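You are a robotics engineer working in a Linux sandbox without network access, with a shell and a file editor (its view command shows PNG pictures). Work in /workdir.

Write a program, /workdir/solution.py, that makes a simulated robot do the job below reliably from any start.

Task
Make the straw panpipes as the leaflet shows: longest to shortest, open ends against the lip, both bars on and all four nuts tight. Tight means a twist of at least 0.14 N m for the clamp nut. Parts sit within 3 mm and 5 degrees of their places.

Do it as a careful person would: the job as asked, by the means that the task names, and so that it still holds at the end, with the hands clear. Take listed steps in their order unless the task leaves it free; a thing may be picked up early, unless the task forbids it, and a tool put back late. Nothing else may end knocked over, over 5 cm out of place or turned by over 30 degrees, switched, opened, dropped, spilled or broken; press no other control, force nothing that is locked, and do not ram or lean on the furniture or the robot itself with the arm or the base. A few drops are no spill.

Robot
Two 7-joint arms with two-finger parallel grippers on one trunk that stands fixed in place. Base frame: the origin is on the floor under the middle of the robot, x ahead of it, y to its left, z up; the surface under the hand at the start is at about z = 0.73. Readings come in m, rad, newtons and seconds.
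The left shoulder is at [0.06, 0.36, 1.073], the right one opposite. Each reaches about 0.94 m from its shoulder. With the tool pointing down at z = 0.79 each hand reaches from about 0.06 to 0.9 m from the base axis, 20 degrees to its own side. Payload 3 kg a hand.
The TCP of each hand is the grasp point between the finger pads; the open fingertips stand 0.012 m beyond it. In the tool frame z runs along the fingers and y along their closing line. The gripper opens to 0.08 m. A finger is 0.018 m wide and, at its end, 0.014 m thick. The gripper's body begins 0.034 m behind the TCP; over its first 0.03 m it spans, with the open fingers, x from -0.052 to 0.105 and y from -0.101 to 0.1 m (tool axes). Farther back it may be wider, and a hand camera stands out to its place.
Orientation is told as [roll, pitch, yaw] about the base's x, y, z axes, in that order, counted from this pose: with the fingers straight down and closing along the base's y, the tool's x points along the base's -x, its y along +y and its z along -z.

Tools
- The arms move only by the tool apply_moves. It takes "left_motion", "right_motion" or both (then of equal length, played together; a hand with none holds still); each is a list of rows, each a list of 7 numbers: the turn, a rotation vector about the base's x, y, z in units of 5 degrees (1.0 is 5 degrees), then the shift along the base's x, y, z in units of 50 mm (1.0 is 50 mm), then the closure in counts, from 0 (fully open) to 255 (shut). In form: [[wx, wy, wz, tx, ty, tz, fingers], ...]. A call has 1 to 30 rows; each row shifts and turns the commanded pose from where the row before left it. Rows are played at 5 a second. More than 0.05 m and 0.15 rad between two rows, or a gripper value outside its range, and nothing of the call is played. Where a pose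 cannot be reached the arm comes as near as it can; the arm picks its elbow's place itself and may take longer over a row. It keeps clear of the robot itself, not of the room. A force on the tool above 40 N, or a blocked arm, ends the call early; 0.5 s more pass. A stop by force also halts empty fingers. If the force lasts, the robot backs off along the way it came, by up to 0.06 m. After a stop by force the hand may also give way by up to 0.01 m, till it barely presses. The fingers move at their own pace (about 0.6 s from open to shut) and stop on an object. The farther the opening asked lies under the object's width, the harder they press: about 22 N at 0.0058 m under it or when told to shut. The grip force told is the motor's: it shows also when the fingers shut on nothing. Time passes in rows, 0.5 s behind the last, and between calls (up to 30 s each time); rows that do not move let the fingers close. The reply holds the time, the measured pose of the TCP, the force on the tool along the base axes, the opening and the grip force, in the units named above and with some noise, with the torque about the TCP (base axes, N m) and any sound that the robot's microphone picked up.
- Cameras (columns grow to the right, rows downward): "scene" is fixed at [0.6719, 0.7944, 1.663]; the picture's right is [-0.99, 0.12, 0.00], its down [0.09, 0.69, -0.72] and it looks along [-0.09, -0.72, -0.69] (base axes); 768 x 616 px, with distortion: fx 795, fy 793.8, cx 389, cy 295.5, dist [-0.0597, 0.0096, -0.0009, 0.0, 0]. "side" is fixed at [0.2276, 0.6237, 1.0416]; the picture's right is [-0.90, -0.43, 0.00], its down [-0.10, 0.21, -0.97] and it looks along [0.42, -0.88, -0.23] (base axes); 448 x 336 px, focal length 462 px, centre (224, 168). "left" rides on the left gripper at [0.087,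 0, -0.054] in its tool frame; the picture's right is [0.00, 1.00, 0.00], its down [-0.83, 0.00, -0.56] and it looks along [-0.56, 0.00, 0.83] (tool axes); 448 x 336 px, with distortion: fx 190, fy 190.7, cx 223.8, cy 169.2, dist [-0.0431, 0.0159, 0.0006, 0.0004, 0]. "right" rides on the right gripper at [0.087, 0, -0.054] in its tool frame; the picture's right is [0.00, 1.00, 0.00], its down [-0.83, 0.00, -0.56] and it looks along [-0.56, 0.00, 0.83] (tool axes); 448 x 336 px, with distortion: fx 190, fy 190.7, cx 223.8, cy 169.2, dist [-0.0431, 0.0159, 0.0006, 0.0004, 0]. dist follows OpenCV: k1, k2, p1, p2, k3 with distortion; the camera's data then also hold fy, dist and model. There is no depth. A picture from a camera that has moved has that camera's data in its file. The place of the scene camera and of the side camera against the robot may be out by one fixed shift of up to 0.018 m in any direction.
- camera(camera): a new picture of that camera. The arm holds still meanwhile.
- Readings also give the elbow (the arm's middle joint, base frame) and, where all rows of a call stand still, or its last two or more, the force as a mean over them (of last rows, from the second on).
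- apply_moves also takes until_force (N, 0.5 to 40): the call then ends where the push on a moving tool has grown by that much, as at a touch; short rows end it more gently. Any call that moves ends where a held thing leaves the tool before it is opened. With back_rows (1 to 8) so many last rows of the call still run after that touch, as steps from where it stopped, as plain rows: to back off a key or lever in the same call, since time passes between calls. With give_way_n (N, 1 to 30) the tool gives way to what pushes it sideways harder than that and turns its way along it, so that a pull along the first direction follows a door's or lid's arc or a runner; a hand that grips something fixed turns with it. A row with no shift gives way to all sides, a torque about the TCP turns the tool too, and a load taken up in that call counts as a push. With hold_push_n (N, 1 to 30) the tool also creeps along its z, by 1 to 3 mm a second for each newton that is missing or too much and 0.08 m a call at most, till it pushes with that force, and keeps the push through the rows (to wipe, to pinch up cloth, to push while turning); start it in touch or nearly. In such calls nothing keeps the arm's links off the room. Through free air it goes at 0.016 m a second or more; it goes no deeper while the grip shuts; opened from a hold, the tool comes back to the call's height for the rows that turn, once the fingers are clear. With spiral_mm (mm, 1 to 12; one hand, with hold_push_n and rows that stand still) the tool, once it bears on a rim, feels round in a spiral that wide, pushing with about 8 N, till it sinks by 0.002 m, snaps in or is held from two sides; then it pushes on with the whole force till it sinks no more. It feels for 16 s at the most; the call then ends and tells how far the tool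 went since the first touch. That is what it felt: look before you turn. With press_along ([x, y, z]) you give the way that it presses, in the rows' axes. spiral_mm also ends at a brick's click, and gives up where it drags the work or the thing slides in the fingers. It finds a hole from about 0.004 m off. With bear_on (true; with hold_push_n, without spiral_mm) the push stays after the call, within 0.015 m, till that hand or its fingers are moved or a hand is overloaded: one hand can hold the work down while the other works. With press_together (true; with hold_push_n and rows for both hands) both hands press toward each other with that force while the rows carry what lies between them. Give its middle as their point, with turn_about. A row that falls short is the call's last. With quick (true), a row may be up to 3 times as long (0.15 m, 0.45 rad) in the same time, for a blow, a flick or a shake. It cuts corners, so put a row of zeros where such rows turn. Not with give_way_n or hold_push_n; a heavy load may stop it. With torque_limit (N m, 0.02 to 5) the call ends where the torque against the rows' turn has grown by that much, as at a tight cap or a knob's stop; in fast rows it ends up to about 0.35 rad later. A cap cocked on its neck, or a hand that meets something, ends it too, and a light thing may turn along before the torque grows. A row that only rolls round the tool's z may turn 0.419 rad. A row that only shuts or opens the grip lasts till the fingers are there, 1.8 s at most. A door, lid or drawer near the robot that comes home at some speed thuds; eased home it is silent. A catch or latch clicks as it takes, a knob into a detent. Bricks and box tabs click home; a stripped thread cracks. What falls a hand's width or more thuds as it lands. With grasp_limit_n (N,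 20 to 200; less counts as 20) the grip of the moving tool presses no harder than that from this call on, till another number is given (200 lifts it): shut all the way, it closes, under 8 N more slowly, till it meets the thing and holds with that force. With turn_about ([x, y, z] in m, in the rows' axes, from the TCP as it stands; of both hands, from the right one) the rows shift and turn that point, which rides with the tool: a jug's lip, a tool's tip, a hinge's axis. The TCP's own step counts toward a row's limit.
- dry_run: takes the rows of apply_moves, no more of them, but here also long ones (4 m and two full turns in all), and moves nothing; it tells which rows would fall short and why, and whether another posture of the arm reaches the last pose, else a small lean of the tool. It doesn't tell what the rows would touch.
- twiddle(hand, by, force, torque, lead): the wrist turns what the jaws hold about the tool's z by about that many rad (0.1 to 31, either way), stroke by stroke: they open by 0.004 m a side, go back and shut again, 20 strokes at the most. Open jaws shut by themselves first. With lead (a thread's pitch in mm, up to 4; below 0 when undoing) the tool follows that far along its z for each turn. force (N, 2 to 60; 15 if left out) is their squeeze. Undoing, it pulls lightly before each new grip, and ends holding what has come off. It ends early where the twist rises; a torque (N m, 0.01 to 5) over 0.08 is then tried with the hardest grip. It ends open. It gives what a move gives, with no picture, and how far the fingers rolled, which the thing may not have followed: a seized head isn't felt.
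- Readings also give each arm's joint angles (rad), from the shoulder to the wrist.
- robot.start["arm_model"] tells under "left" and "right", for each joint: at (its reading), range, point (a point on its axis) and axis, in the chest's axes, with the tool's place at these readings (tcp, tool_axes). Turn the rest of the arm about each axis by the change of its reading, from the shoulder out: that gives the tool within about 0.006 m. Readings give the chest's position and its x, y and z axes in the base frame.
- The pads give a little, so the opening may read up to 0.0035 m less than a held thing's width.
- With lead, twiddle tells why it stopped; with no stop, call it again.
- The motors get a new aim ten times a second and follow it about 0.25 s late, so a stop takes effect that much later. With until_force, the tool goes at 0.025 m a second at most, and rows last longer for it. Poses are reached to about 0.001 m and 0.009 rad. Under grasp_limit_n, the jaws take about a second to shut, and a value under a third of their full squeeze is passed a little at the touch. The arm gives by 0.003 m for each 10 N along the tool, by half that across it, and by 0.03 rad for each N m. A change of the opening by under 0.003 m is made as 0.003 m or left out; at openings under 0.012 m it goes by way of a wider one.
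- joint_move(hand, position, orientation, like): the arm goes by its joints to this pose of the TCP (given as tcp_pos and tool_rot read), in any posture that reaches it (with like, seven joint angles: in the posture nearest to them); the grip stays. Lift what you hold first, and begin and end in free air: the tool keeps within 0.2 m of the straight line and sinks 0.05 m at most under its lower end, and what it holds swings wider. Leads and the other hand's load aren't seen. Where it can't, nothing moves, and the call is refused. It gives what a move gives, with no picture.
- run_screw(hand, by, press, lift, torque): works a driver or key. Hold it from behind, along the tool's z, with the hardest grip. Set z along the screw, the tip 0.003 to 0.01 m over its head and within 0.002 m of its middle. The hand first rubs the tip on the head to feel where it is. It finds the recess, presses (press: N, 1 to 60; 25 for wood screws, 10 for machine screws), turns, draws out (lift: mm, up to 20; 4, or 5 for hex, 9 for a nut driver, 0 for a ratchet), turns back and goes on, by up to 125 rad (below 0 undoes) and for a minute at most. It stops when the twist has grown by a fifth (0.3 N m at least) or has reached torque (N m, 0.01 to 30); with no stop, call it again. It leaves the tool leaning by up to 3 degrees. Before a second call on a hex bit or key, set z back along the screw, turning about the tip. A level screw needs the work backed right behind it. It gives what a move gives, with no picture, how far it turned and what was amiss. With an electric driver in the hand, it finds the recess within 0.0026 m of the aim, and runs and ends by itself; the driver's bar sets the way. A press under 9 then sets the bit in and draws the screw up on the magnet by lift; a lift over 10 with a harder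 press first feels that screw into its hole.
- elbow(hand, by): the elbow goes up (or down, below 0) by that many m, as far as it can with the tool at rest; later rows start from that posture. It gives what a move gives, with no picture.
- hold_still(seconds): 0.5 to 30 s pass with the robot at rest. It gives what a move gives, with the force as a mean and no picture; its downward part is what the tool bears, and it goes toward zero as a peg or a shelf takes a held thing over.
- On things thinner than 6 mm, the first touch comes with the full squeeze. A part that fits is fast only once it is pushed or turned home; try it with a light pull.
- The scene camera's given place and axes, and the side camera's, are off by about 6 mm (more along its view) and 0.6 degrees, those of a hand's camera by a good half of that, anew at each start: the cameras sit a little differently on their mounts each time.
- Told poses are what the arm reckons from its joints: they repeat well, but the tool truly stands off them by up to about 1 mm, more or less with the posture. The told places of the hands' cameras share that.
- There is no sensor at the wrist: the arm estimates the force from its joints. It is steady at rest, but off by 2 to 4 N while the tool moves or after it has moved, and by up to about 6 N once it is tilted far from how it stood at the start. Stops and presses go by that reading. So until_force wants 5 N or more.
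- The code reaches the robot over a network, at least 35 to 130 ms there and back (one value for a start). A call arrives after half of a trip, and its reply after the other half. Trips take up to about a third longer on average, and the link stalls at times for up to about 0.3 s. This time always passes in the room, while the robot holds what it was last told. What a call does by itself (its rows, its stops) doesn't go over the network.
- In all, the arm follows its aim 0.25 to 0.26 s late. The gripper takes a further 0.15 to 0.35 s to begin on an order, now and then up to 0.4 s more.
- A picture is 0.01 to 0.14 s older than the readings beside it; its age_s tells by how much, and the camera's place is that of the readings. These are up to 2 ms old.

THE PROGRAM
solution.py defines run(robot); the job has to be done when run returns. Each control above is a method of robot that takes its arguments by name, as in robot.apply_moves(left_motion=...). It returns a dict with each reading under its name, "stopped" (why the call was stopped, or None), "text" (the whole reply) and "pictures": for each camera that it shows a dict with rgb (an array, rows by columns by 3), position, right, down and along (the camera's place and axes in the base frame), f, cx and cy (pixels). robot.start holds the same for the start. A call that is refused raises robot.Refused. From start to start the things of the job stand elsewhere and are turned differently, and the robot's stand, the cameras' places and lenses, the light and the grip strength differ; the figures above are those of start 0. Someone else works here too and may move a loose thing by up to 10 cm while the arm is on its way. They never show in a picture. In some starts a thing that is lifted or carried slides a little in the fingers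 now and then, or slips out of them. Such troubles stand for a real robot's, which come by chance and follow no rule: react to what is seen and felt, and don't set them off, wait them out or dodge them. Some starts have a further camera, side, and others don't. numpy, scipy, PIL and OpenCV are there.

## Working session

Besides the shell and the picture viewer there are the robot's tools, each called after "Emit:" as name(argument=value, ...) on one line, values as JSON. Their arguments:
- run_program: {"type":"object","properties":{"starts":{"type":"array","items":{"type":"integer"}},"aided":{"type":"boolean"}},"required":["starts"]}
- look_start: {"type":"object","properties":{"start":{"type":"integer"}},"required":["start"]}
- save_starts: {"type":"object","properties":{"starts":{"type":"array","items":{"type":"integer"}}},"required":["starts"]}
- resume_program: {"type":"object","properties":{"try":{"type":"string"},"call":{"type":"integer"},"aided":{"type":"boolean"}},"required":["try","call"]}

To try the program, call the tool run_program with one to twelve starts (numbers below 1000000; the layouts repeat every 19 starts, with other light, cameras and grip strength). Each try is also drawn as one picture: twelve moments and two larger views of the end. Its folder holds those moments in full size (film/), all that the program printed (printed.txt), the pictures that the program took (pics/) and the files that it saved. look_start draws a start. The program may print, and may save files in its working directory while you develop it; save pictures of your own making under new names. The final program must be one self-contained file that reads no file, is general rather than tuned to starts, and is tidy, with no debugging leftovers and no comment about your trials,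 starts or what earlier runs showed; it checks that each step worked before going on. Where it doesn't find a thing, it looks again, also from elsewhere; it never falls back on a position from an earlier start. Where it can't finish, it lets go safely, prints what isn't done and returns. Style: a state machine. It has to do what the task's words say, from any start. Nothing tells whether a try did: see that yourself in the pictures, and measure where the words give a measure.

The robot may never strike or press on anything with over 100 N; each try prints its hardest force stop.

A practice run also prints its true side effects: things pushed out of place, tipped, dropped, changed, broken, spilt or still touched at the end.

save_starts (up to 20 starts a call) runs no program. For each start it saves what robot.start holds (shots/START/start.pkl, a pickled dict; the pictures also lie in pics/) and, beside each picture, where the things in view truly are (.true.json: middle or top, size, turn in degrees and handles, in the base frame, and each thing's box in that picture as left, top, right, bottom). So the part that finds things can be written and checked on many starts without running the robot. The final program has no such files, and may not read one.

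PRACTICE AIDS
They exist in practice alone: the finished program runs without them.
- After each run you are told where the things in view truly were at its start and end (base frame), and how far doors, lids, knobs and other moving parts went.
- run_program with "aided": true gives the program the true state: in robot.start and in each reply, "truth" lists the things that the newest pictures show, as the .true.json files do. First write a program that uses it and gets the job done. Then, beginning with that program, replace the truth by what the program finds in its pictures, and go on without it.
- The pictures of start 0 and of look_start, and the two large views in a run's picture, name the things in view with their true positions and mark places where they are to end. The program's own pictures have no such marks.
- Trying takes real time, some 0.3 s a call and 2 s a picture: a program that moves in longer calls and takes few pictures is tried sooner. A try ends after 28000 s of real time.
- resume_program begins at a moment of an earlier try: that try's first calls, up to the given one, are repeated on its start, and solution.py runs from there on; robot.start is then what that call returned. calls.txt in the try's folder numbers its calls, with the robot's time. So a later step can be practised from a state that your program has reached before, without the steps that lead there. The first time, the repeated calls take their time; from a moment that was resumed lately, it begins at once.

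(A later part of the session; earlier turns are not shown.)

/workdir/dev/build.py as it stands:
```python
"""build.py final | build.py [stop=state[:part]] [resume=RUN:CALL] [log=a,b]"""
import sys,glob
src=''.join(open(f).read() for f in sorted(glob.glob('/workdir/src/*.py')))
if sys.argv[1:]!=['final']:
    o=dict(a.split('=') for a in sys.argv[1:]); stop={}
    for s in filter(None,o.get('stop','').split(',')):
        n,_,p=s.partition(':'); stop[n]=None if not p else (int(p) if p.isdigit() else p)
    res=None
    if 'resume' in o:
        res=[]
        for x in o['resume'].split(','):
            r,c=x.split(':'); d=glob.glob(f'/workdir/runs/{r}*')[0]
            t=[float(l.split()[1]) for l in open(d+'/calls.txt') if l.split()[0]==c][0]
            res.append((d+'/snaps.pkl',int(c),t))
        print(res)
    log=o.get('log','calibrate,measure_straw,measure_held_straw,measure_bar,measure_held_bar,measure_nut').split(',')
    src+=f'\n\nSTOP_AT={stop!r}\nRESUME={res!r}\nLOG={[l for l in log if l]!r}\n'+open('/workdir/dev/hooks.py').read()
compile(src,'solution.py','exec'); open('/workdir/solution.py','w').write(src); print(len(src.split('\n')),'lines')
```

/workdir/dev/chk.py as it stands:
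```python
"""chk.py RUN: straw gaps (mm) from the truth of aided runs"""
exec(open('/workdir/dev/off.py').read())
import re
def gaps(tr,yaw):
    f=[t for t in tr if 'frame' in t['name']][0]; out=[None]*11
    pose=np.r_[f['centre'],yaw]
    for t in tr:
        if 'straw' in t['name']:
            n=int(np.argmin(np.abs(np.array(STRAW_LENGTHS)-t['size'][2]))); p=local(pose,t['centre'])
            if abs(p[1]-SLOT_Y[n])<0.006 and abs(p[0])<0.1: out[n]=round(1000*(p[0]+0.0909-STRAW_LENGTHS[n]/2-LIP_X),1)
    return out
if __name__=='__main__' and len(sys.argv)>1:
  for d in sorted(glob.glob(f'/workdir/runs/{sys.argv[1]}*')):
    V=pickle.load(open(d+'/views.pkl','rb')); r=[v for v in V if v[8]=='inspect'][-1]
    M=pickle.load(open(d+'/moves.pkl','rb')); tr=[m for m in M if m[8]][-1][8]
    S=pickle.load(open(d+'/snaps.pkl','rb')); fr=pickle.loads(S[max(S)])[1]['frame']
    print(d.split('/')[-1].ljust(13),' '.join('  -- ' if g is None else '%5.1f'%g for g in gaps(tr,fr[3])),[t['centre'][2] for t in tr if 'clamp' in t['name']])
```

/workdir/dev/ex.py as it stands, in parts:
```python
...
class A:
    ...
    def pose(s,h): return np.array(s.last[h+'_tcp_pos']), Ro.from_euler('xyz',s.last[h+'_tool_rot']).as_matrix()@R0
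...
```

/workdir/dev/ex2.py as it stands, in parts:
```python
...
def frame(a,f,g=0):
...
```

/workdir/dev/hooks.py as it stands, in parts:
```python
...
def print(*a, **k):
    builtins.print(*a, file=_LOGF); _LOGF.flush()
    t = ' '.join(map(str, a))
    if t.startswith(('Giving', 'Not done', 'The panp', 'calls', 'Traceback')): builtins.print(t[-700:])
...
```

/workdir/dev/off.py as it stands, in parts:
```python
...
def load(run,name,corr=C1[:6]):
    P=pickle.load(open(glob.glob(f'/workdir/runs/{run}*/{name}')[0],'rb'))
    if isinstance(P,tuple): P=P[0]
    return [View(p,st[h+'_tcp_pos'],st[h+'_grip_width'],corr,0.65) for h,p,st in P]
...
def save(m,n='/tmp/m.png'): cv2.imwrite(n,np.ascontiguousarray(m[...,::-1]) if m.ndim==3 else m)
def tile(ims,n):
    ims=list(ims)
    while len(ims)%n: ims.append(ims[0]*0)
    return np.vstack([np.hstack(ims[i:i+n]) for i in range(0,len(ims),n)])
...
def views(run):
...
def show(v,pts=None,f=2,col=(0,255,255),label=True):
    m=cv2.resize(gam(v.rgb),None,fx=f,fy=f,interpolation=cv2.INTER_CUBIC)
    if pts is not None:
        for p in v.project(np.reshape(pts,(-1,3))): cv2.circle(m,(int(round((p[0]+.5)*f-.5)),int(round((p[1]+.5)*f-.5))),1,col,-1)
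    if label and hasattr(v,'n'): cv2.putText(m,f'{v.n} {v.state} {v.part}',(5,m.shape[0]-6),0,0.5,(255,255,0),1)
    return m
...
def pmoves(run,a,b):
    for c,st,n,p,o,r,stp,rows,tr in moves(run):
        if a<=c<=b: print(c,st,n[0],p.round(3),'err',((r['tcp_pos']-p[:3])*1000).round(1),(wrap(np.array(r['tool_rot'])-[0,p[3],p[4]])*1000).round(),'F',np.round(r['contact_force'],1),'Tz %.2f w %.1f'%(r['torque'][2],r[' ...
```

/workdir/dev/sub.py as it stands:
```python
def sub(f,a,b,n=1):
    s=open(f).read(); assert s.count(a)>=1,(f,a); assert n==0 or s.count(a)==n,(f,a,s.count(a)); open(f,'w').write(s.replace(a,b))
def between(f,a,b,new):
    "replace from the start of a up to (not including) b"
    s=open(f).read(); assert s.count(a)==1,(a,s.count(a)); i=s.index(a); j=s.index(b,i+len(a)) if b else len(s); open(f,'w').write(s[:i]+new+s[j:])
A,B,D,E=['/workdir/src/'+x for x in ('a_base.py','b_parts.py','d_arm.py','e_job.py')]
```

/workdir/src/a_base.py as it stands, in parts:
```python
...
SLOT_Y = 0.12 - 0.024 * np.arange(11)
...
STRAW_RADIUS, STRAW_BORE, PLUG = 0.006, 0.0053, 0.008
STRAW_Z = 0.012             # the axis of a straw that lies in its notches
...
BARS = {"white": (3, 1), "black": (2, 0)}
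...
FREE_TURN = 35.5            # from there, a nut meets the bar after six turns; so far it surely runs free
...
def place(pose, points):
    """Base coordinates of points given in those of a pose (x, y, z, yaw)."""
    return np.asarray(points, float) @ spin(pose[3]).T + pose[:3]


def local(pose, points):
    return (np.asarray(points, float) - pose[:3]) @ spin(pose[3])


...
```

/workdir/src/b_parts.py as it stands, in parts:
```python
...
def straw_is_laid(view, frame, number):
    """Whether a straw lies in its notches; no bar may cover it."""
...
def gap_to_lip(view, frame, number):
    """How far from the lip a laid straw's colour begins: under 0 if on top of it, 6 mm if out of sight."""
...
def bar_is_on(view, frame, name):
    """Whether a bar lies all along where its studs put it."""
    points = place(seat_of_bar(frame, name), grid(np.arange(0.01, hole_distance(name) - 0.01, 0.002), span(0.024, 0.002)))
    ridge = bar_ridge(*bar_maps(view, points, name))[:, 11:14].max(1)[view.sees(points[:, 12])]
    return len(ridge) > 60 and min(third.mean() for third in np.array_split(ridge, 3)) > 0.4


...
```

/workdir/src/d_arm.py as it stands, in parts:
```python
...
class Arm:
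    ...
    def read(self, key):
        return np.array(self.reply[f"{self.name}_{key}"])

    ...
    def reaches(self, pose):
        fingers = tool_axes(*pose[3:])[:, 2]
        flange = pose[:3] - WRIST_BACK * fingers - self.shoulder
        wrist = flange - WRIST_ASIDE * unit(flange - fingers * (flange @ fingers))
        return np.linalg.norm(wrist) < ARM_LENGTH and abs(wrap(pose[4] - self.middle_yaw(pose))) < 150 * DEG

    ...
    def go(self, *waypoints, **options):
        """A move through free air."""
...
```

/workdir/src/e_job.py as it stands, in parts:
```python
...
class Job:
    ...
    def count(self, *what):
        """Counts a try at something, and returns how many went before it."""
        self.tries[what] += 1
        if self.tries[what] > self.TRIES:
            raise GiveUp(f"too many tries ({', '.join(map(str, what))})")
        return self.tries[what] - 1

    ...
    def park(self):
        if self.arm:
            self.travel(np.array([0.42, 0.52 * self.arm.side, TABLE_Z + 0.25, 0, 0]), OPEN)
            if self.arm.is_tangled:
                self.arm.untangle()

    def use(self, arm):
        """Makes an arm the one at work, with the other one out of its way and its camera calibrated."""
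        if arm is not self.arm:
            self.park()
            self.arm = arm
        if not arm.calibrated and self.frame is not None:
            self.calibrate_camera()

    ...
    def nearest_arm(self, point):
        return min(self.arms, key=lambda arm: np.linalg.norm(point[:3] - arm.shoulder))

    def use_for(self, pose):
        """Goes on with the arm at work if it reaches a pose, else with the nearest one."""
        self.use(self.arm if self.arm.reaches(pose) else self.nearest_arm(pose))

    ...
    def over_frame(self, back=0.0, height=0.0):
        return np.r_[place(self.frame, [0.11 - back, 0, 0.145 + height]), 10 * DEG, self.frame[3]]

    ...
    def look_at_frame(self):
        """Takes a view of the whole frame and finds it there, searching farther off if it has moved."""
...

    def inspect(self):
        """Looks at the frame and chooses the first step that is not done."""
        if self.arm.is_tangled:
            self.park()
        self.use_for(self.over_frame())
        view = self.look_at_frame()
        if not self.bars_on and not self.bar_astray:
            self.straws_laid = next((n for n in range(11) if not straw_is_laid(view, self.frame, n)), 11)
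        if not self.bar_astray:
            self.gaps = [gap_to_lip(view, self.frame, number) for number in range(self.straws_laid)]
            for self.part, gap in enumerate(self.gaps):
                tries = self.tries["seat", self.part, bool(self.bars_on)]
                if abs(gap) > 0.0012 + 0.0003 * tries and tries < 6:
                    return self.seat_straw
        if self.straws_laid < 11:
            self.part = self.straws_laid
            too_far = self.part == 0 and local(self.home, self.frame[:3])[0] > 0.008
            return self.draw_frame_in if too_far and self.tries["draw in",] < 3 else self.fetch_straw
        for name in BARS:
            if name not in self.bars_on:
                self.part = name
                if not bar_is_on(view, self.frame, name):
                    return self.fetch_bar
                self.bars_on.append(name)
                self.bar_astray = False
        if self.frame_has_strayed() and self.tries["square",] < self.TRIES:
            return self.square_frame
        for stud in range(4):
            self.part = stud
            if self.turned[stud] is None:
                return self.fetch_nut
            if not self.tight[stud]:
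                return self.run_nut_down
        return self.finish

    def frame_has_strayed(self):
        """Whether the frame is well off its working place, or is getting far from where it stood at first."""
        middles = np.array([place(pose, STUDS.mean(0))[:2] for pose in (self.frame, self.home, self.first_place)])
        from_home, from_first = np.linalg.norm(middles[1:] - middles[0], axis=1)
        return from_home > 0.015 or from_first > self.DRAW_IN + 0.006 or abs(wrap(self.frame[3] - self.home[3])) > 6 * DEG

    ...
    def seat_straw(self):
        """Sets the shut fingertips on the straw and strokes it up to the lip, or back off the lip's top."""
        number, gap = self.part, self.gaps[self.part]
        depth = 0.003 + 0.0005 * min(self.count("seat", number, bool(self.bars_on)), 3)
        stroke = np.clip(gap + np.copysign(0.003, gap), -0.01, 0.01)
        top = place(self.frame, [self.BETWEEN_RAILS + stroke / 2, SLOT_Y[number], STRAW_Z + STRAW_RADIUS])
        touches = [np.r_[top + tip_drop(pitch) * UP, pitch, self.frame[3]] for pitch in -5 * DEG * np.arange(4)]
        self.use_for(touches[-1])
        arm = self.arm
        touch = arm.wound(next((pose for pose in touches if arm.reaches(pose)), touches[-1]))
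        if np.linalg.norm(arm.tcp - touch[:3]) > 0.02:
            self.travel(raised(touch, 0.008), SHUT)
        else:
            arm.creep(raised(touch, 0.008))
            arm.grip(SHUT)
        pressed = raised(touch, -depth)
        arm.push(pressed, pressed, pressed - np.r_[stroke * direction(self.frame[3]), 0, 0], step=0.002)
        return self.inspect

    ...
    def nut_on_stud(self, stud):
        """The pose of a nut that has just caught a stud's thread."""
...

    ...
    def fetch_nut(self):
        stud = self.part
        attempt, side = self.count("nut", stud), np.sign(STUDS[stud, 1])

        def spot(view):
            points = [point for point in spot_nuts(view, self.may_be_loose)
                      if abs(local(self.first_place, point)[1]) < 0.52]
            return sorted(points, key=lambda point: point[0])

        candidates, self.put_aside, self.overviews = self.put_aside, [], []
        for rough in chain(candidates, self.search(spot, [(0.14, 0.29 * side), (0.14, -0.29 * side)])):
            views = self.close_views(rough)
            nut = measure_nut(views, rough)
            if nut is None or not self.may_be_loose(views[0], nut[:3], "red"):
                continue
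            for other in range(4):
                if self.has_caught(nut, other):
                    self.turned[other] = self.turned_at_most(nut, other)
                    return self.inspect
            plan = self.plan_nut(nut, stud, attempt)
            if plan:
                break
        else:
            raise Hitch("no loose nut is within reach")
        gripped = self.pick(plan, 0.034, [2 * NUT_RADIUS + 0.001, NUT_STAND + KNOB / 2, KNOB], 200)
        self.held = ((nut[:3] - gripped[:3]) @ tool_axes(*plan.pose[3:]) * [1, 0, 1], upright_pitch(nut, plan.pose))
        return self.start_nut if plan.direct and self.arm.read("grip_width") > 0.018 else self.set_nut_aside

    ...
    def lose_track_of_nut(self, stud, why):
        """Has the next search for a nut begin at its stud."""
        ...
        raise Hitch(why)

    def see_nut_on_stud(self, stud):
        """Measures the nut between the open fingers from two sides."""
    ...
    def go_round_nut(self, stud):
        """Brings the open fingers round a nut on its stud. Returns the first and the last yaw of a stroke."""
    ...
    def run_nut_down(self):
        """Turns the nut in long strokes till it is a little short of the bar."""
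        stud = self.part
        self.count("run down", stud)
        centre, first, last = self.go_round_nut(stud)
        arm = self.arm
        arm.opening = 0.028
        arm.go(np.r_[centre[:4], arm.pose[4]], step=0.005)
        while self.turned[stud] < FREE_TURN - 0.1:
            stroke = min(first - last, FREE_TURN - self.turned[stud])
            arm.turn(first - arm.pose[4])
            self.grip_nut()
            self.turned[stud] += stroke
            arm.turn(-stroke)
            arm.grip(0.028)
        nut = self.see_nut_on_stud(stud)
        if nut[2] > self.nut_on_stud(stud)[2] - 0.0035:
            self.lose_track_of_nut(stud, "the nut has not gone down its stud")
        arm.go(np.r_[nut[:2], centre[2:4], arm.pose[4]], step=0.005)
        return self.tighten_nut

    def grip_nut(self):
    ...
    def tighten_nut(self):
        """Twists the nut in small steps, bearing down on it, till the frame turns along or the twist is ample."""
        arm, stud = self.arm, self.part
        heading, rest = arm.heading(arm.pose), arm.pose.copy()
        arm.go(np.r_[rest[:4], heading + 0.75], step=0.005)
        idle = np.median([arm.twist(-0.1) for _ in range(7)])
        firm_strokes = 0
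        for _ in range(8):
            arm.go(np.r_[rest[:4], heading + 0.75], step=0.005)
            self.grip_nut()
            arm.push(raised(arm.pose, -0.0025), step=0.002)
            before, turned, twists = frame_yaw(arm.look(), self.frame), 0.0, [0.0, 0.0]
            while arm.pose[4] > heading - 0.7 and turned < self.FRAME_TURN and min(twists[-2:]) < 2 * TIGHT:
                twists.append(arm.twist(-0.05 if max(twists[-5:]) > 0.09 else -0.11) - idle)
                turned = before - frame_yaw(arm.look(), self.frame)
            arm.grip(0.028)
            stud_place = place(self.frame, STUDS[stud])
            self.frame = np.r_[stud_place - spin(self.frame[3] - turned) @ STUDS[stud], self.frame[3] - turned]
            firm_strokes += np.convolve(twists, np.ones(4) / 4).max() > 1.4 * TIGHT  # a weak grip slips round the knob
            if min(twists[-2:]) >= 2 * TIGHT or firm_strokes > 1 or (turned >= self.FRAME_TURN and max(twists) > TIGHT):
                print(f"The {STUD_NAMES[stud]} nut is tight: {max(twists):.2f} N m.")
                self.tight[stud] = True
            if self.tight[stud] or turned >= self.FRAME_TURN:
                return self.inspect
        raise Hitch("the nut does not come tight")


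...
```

```bash
cd /workdir; python3 dev/chk.py 034; cat > /tmp/t.py <<'EOF'
import sys; sys.argv=sys.argv[:1]
exec(open('/workdir/dev/chk.py').read())
d=glob.glob('/workdir/runs/034_start14*')[0]
V=pickle.load(open(d+'/views.pkl','rb'))
for v in V:
    if 830<v[0]<1000 and v[10]:
        tr=v[10]
        if not any('frame' in t['name'] for t in tr): continue
        f=[t for t in tr if 'frame' in t['name']][0]
        print(v[0],v[8],f['centre'],{k:f[k] for k in f if 'turn' in k},' '.join('  -- ' if x is None else '%5.1f'%x for x in gaps(tr,v[7][3])))
EOF
python3 /tmp/t.py
```

```text
034_start1      0.1  -0.3   0.8   0.4  -0.0  -0.4   0.2   0.3  -0.1  -0.5  -0.4 [0.759, 0.759, 0.771, 0.771]
034_start11     0.6   1.1   0.1   0.6   0.1   0.6   0.1   0.1   0.6   0.1   1.1 [0.759, 0.759, 0.771, 0.771]
034_start13     0.2  -0.6   0.1   0.2   0.4  -0.4  -0.2   0.5   0.6  -0.2   0.5 [0.759, 0.759, 0.738, 0.743]
034_start14     1.4   0.5   1.2   1.3   1.5   0.6   0.7   3.4   2.5   7.7   2.3 [0.759, 0.759, 0.771, 0.771]
034_start16     0.3   1.5   0.1   0.3   0.4   0.6   0.8   0.4   0.6   0.7   1.4 [0.759, 0.759, 0.771, 0.771]
034_start17     2.1   0.6   1.4   2.8   1.2   1.6   1.0   1.9   2.3   0.6   0.6 [0.759, 0.759, 0.771, 0.771]
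034_start2      0.6  -0.4  -0.1  -0.2  -0.3  -0.4   0.5   0.9   0.8   0.7   0.1 [0.759, 0.759, 0.771, 0.771]
034_start3     -0.3  -0.0   0.7   0.0   0.3  -0.4  -0.1   0.7  -0.0  -0.8   0.0 [0.759, 0.759, 0.771, 0.771]
034_start5      1.1   0.3   1.0   1.2   0.4   0.6   0.8   0.5  -0.3   0.9  -0.4 [0.759, 0.759, 0.771, 0.771]
034_start6      1.3   1.4   1.1   3.3   0.4   2.6   0.8   1.4   1.6   0.8   1.4 [0.759, 0.759, 0.771, 0.771]
034_start8      1.7   0.5   0.9   0.8   0.7  -0.4  -0.5  -0.2   0.7   0.6  -0.0 [0.759, 0.759, 0.771, 0.771]
034_start9      0.5   0.4   0.8   3.8   0.7   2.6   0.5  -0.0  -0.1   1.9   0.3 [0.759, 0.759, 0.771, 0.771]
834 inspect [0.686, -0.289, 0.752] {}   2.0   1.8   1.1   1.0   0.7   0.6   0.4   2.7   1.5  -0.7   0.7
836 fetch_nut [0.686, -0.289, 0.752] {}   0.9   0.9   0.5   0.5   0.5   0.6   0.6   3.1   2.2   0.2   1.7
839 fetch_nut [0.686, -0.289, 0.752] {}   0.9   0.9   0.5   0.5   0.5   0.6   0.6   3.1   2.2   0.2   1.7
843 fetch_nut [0.686, -0.289, 0.752] {}   0.9   0.9   0.5   0.5   0.5   0.6   0.6   3.1   2.2   0.2   1.7
851 start_nut [0.686, -0.289, 0.752] {}   0.9   0.9   0.5   0.5   0.5   0.6   0.6   3.1   2.2   0.2   1.7
867 run_nut_down [0.687, -0.29, 0.752] {}  -0.1  -1.1  -0.6  -0.5  -0.5  -0.4  -0.4   2.1   2.2   7.2   1.8
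869 run_nut_down [0.687, -0.29, 0.752] {}  -0.1  -1.1  -0.6  -0.5  -0.5  -0.4  -0.4   2.1   2.2   7.2   1.8
904 run_nut_down [0.688, -0.29, 0.752] {}   0.9   1.0   0.5   0.5   0.6   0.6   0.7   2.2   1.2   6.3   0.8
906 run_nut_down [0.688, -0.29, 0.752] {}   0.9   1.0   0.5   0.5   0.6   0.6   0.7   2.2   1.2   6.3   0.8
919 tighten_nut [0.688, -0.29, 0.752] {}   0.9   1.0   0.5   0.5   0.6   0.6  -0.4   2.2   1.2   6.3   0.8
921 tighten_nut [0.688, -0.29, 0.752] {}   0.9   1.0   0.5   0.5   0.6   0.6  -0.4   2.2   1.2   6.3   0.8
923 tighten_nut [0.688, -0.29, 0.752] {}   0.9   1.0   0.5   0.5   0.6   0.6  -0.4   2.2   1.2   6.3   0.8
925 tighten_nut [0.688, -0.29, 0.752] {}   0.9   1.0   0.5   0.5   0.6   0.6  -0.4   2.2   1.2   6.3   0.8
927 tighten_nut [0.688, -0.29, 0.752] {}   0.9   1.0   0.5   0.5   0.6   0.6   0.6   2.2   1.2   6.3   0.8
929 tighten_nut [0.688, -0.29, 0.752] {}   0.9   1.0   0.5   0.5   0.6   0.6   0.6   2.2   1.2   6.3   0.8
931 tighten_nut [0.688, -0.29, 0.752] {}   0.9   1.0   0.5   0.5   0.6   0.6   0.6   2.2   1.2   6.3   0.8
933 tighten_nut [0.688, -0.29, 0.752] {}   1.9   1.0   0.5   0.5   0.6   0.6   0.6   2.2   1.2   6.3   0.8
935 tighten_nut [0.688, -0.29, 0.752] {}   1.9   1.0   0.5   0.5   0.6   0.6   0.6   2.2   1.2   6.3   0.8
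937 tighten_nut [0.688, -0.29, 0.752] {}   1.9   1.0   0.5   0.5   0.6   0.6   0.6   2.2   1.2   6.3   0.8
939 tighten_nut [0.688, -0.29, 0.752] {}   1.9   1.0   0.5   0.5   0.6   0.6   0.6   2.2   1.2   6.3   0.8
941 tighten_nut [0.688, -0.29, 0.752] {}   1.9   0.9   0.5   0.5   0.6   0.6   0.6   2.2   1.2   6.3   0.8
943 tighten_nut [0.688, -0.29, 0.752] {}   1.9   0.9   0.5   0.5   0.6   0.6   0.6   2.2   1.2   6.3   0.8
945 tighten_nut [0.688, -0.29, 0.752] {}   1.9   0.9   0.5   0.5   0.6   0.6   0.6   2.2   1.2   6.3   0.8
947 tighten_nut [0.688, -0.29, 0.752] {}   1.9   0.9   0.5   0.5   0.6   0.6   0.6   2.2   1.2   6.3   0.8
949 tighten_nut [0.688, -0.29, 0.752] {}   1.9   0.9   0.5   0.5   0.6   0.6   0.6   2.2   1.2   6.3   0.8
951 tighten_nut [0.688, -0.29, 0.752] {}   1.9   0.9   1.5   0.5   0.6   0.6   0.6   2.2   1.2   6.3   0.8
953 tighten_nut [0.688, -0.29, 0.752] {}   1.9   0.9   1.5   0.5   0.6   0.6   0.6   2.2   1.2   6.3   0.8
955 tighten_nut [0.688, -0.29, 0.752] {}   1.9   0.9   1.5   0.5   0.6   0.6   0.6   2.2   1.2   6.3   0.8
957 tighten_nut [0.688, -0.29, 0.752] {}   1.9   0.9   1.5   0.5   0.6   0.6   0.6   2.2   1.2   6.3   0.8
959 tighten_nut [0.688, -0.29, 0.752] {}   1.9   0.9   1.5   0.5   0.6   0.6   0.6   2.2   1.2   6.3   0.8
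961 tighten_nut [0.688, -0.29, 0.752] {}   1.9   0.9   1.5   0.5   0.6   0.6   0.6   2.2   2.2   6.3   0.8
966 tighten_nut [0.688, -0.289, 0.752] {}   1.6   0.7   1.3   0.4   0.5   0.6   0.7   2.3   1.5   6.6   1.1
968 tighten_nut [0.688, -0.289, 0.752] {}   1.6   0.7   1.3   0.4   0.5   0.6   0.7   2.3   2.5   6.6   1.1
970 tighten_nut [0.688, -0.289, 0.752] {}   1.6   0.7   1.3   0.4   0.5   0.6   0.7   2.3   2.5   6.6   1.1
972 tighten_nut [0.688, -0.29, 0.752] {}   1.6   0.7   1.3   0.4   0.5   0.6   0.7   2.3   2.4   6.5   1.1
974 tighten_nut [0.688, -0.29, 0.752] {}   1.6   0.7   1.3   0.4   0.5   0.6   0.7   2.3   2.4   6.5   1.1
976 tighten_nut [0.688, -0.29, 0.752] {}   1.6   0.7   1.3   0.4   0.5   0.6   0.7   2.3   2.4   6.5   1.1
978 tighten_nut [0.688, -0.29, 0.752] {}   1.6   0.7   1.3   0.4   0.5   0.6   0.7   2.3   2.4   6.5   1.1
980 tighten_nut [0.688, -0.29, 0.752] {}   1.6   0.7   1.3   0.4   0.5   0.6   0.7   2.3   2.4   6.5   1.1
982 tighten_nut [0.688, -0.29, 0.752] {}   1.6   0.7   1.3   0.4   0.5   0.6   0.7   2.3   2.4   6.5   1.1
984 tighten_nut [0.688, -0.29, 0.752] {}   1.6   0.7   1.3   0.4   0.5   0.6   0.7   2.3   2.4   6.5   1.1
986 tighten_nut [0.688, -0.29, 0.752] {}   1.6   0.7   1.3   0.4   0.5   0.6   0.7   2.3   2.4   6.5   1.1
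990 inspect [0.688, -0.29, 0.752] {}   1.6   0.7   1.3   0.4   0.5   0.6   0.7   2.3   2.4   6.5   1.1
998 inspect [0.682, -0.289, 0.752] {}   1.6   0.7   1.3   1.4   1.5   0.6   0.7   3.3   2.4   7.5   2.1
```

```bash
cd /workdir; cat > /tmp/t.py <<'EOF'
exec(open('/workdir/dev/off.py').read())
pmoves('034_start14',850,868)
V=views('034_start14')
save(tile([show(V[n],f=1.5) for n in (851,867,869,990)],2))
EOF
python3 /tmp/t.py
```

```text
850 start_nut r [ 0.706 -0.289  0.881  0.175 -0.043] err [ 0.2  1.  -0.1] [ 5.  2. -2.] F [ 1.   0.  -0.9] Tz 0.09 w 20.0 
852 start_nut r [ 0.621 -0.434  0.82   0.    -0.131] err [-0.1  0.6  0.1] [3. 4. 2.] F [-1.  -0.5 -1.1] Tz 0.10 w 20.0 
853 start_nut r [ 0.621 -0.434  0.792  0.    -0.131] err [0.8 0.  0.1] [3. 4. 2.] F [-0.7 -0.7  0.3] Tz 0.11 w 20.0 
854 start_nut r [ 0.621 -0.434  0.792  0.    -0.131] err [-1.1 -0.6  0.2] [3. 4. 2.] F [-0.9 -0.4  0.3] Tz 0.13 w 20.0 
855 start_nut r [ 0.621 -0.434  0.783  0.    -0.131] err [-0.6 -0.5  3.9] [3. 5. 2.] F [-1.6 -0.6  1.7] Tz 0.12 w 20.0 
856 start_nut r [ 0.622 -0.434  0.792  0.    -0.131] err [ 0.1  0.  -0.2] [3. 4. 2.] F [ 0.1 -1.  -0.9] Tz 0.06 w 19.8 
857 start_nut r [ 0.622 -0.434  0.783  0.    -0.131] err [ 1.3 -0.5  5.6] [3. 2. 2.] F [-2.5  0.7 10.5] Tz 0.08 w 20.0 
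858 start_nut r [ 0.619 -0.434  0.792  0.    -0.131] err [ 0.6 -0.3  0.2] [ 4.  1. -5.] F [ 0.  -0.4 -2.1] Tz 0.04 w 20.0 
859 start_nut r [ 0.619 -0.434  0.783  0.    -0.131] err [ 0.4 -0.4  5.7] [ 4. -2.  2.] F [-3.6  1.3 10.1] Tz 0.14 w 19.8 
860 start_nut r [ 0.621 -0.432  0.792  0.    -0.131] err [-0.5 -0.5  0.3] [3. 2. 2.] F [-0.6  0.1 -1.5] Tz 0.04 w 19.8 
861 start_nut r [ 0.621 -0.432  0.783  0.    -0.131] err [0.6 0.3 5.6] [2. 0. 2.] F [-2.   0.  10.4] Tz 0.12 w 19.8 
862 start_nut r [ 0.62  -0.435  0.792  0.    -0.131] err [0.4 0.3 0.2] [3. 2. 2.] F [ 0.1  0.6 -1.6] Tz -0.04 w 19.8 
863 start_nut r [ 0.62  -0.435  0.783  0.    -0.131] err [-0.4  0.1  0.7] [5. 2. 2.] F [ 1.4  2.  -1.6] Tz 0.01 w 19.8 
864 start_nut r [ 0.62  -0.435  0.783  0.    -0.131] err [-0.6  0.  -0.1] [5. 2. 2.] F [ 0.8  1.5 -2.7] Tz 0.04 w 29.7 
865 run_nut_down r [ 0.619 -0.434  0.781  0.    -0.131] err [-0.7 -0.3  0.2] [5. 0. 2.] F [ 0.2  1.  -2.8] Tz 0.12 w 29.7 
866 run_nut_down r [ 0.618 -0.434  0.781  0.    -0.742] err [-0.4  0.3 -0.2] [ 5.  2. -2.] F [-0.3 -0.2  0. ] Tz 0.11 w 29.7 
868 run_nut_down r [ 0.618 -0.433  0.781  0.     0.48 ] err [ 0.9 -0.4  0.4] [ 2.  4. -2.] F [-1.4  1.1 -0.6] Tz 0.00 w 29.7 
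```

View /tmp/m.png

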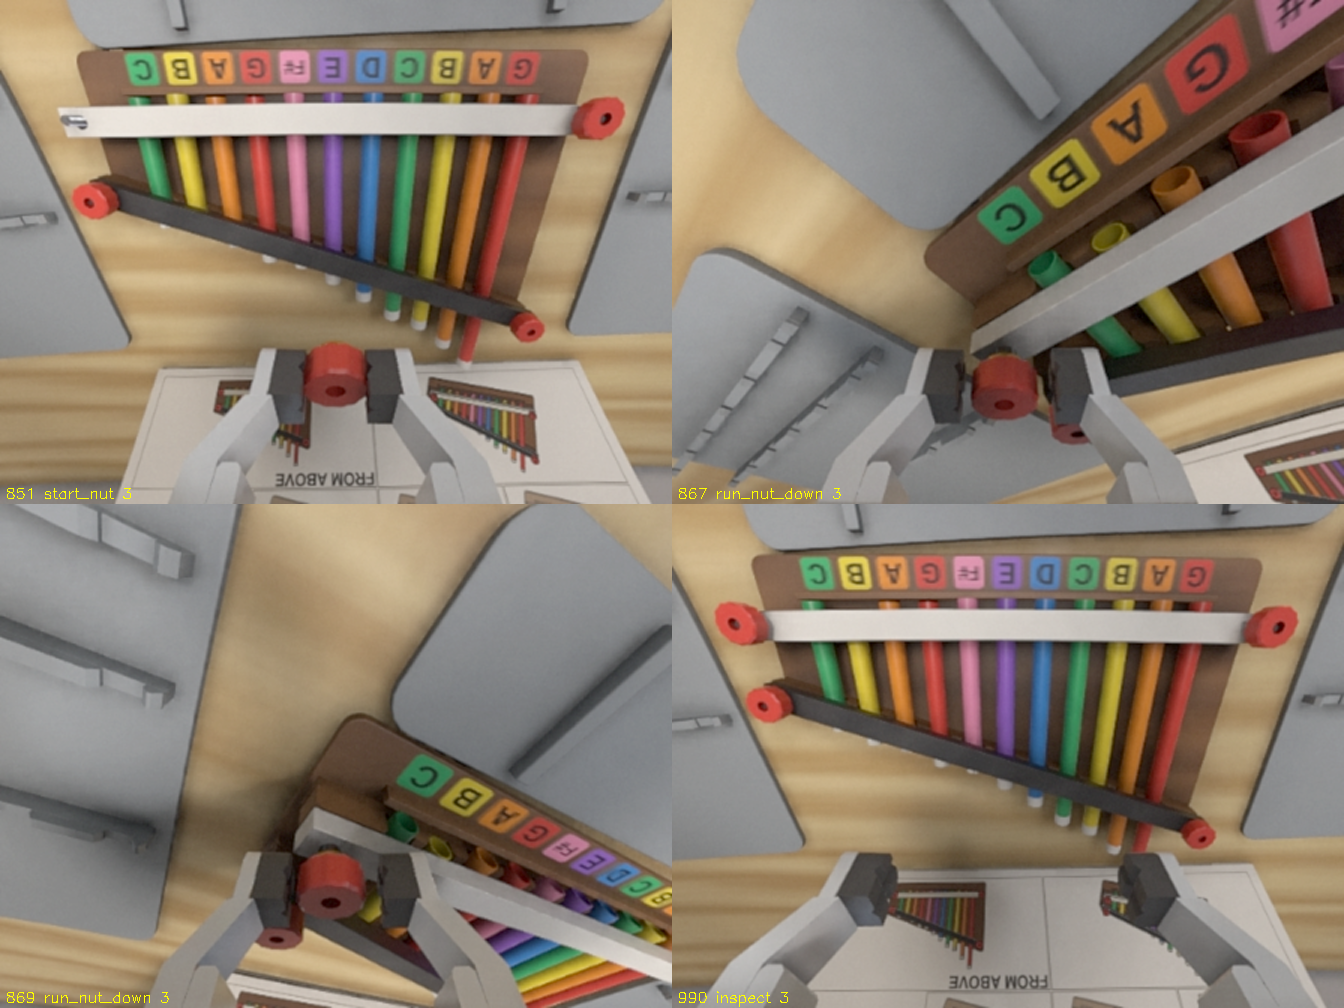

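```bash
cd /workdir; cat > /tmp/e.py <<'EOF'
exec(open('/workdir/dev/sub.py').read())
between(E,'    def inspect(self):','    def frame_has_strayed','''    def inspect(self):
        """Looks at the frame and chooses the first step that is not done."""
        if self.arm.is_tangled:
            self.park()
        self.use_for(self.over_frame())
        view = self.look_at_frame()
        self.part, state = next(self.steps_left(view), (None, self.finish))
        return state

    def steps_left(self, view):
        """Yields each part that still needs work, with the state that does it, in the order of the leaflet."""
        if not self.bar_astray:
            if not self.bars_on:
                self.straws_laid = next((n for n in range(11) if not straw_is_laid(view, self.frame, n)), 11)
            self.gaps = [gap_to_lip(view, self.frame, number) for number in range(self.straws_laid)]
            for number, gap in enumerate(self.gaps):
                tries = self.tries["seat", number, self.stage()]
                if abs(gap) > 0.0012 + 0.0003 * tries and tries < 6:
                    yield number, self.seat_straw
        if not self.straws_laid and local(self.home, self.frame[:3])[0] > 0.008 and self.tries["draw in",] < 3:
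            yield None, self.draw_frame_in
        if self.straws_laid < 11:
            yield self.straws_laid, self.fetch_straw
        for name in BARS:
            if name not in self.bars_on and bar_is_on(view, self.frame, name):
                self.bars_on, self.bar_astray = self.bars_on + [name], False
            if name not in self.bars_on:
                yield name, self.fetch_bar
        if self.frame_has_strayed() and self.tries["square",] < self.TRIES:
            yield None, self.square_frame
        for stud, turned in enumerate(self.turned):
            if turned is None or turned < FREE_TURN:
                yield stud, self.fetch_nut if turned is None else self.run_nut_down
        for stud, tight in enumerate(self.tight):  # last, since a clamped straw can hardly be moved
            if not tight:
                yield stud, self.tighten_nut

    def stage(self):
        return "clamped" if any(self.tight) else "under the bars" if self.bars_on else "bare"

''')
sub(E,'self.count("seat", number, bool(self.bars_on))','self.count("seat", number, self.stage())')
sub(E,'''        top = place(self.frame, [self.BETWEEN_RAILS + stroke / 2, SLOT_Y[number], STRAW_Z + STRAW_RADIUS])
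''','''        clear_of_nuts = np.clip(SLOT_Y[number], -0.116, 0.116)
        top = place(self.frame, [self.BETWEEN_RAILS + stroke / 2, clear_of_nuts, STRAW_Z + STRAW_RADIUS])
''')
sub(E,'''        while self.turned[stud] < FREE_TURN - 0.1:
            stroke = min(first - last, FREE_TURN - self.turned[stud])
''','''        while self.turned[stud] < FREE_TURN:
            stroke = min(first - last, FREE_TURN + 0.05 - self.turned[stud])
''')
sub(E,'''        nut = self.see_nut_on_stud(stud)
        if nut[2] > self.nut_on_stud(stud)[2] - 0.0035:
            self.lose_track_of_nut(stud, "the nut has not gone down its stud")
        arm.go(np.r_[nut[:2], centre[2:4], arm.pose[4]], step=0.005)
        return self.tighten_nut
''','''        if self.see_nut_on_stud(stud)[2] > self.nut_on_stud(stud)[2] - 0.0035:
            self.lose_track_of_nut(stud, "the nut has not gone down its stud")
        return self.inspect
''')
sub(E,'''        arm, stud = self.arm, self.part
        heading, rest = arm.heading(arm.pose), arm.pose.copy()
        arm.go(np.r_[rest[:4], heading + 0.75], step=0.005)
''','''        stud = self.part
        self.count("tighten", stud)
        rest, _, _ = self.go_round_nut(stud)
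        arm, heading = self.arm, self.arm.heading(rest)
        arm.go(np.r_[rest[:4], heading + 0.75], step=0.005)
''')
sub(E,'''        self.use(self.arm if self.arm.reaches(pose) else self.nearest_arm(pose))''','''        self.use(self.arm if self.arm.reaches(pose) else self.nearest_arm(pose))''')
EOF
python3 /tmp/e.py; grep -n -B2 -A22 "def run_nut_down" src/e_job.py; grep -n "0.028\|0.03)" src/e_job.py
```

```text
727-        raise GiveUp(f"the {STUD_NAMES[stud]} stud is out of reach")
728-
729:    def run_nut_down(self):
730-        """Turns the nut in long strokes till it is a little short of the bar."""
731-        stud = self.part
732-        self.count("run down", stud)
733-        centre, first, last = self.go_round_nut(stud)
734-        arm = self.arm
735-        arm.opening = 0.028
736-        arm.go(np.r_[centre[:4], arm.pose[4]], step=0.005)
737-        while self.turned[stud] < FREE_TURN:
738-            stroke = min(first - last, FREE_TURN + 0.05 - self.turned[stud])
739-            arm.turn(first - arm.pose[4])
740-            self.grip_nut()
741-            self.turned[stud] += stroke
742-            arm.turn(-stroke)
743-            arm.grip(0.028)
744-        if self.see_nut_on_stud(stud)[2] > self.nut_on_stud(stud)[2] - 0.0035:
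745-            self.lose_track_of_nut(stud, "the nut has not gone down its stud")
746-        return self.inspect
747-
748-    def grip_nut(self):
749-        self.arm.grip(SHUT, grasp_limit_n=200)
750-        if not 0.018 < self.arm.read("grip_width") < 0.0235:
751-            raise Hitch("the nut is not between the fingers")
689:                arm.grip(0.03)
723:                            self.travel(above(centre) + [0, 0, 0, 0, arm.heading(middle)], 0.03)
735:        arm.opening = 0.028
743:            arm.grip(0.028)
770:            arm.grip(0.028)
```

```bash
cd /workdir; python3 dev/build.py
```

```text
1844 lines
```

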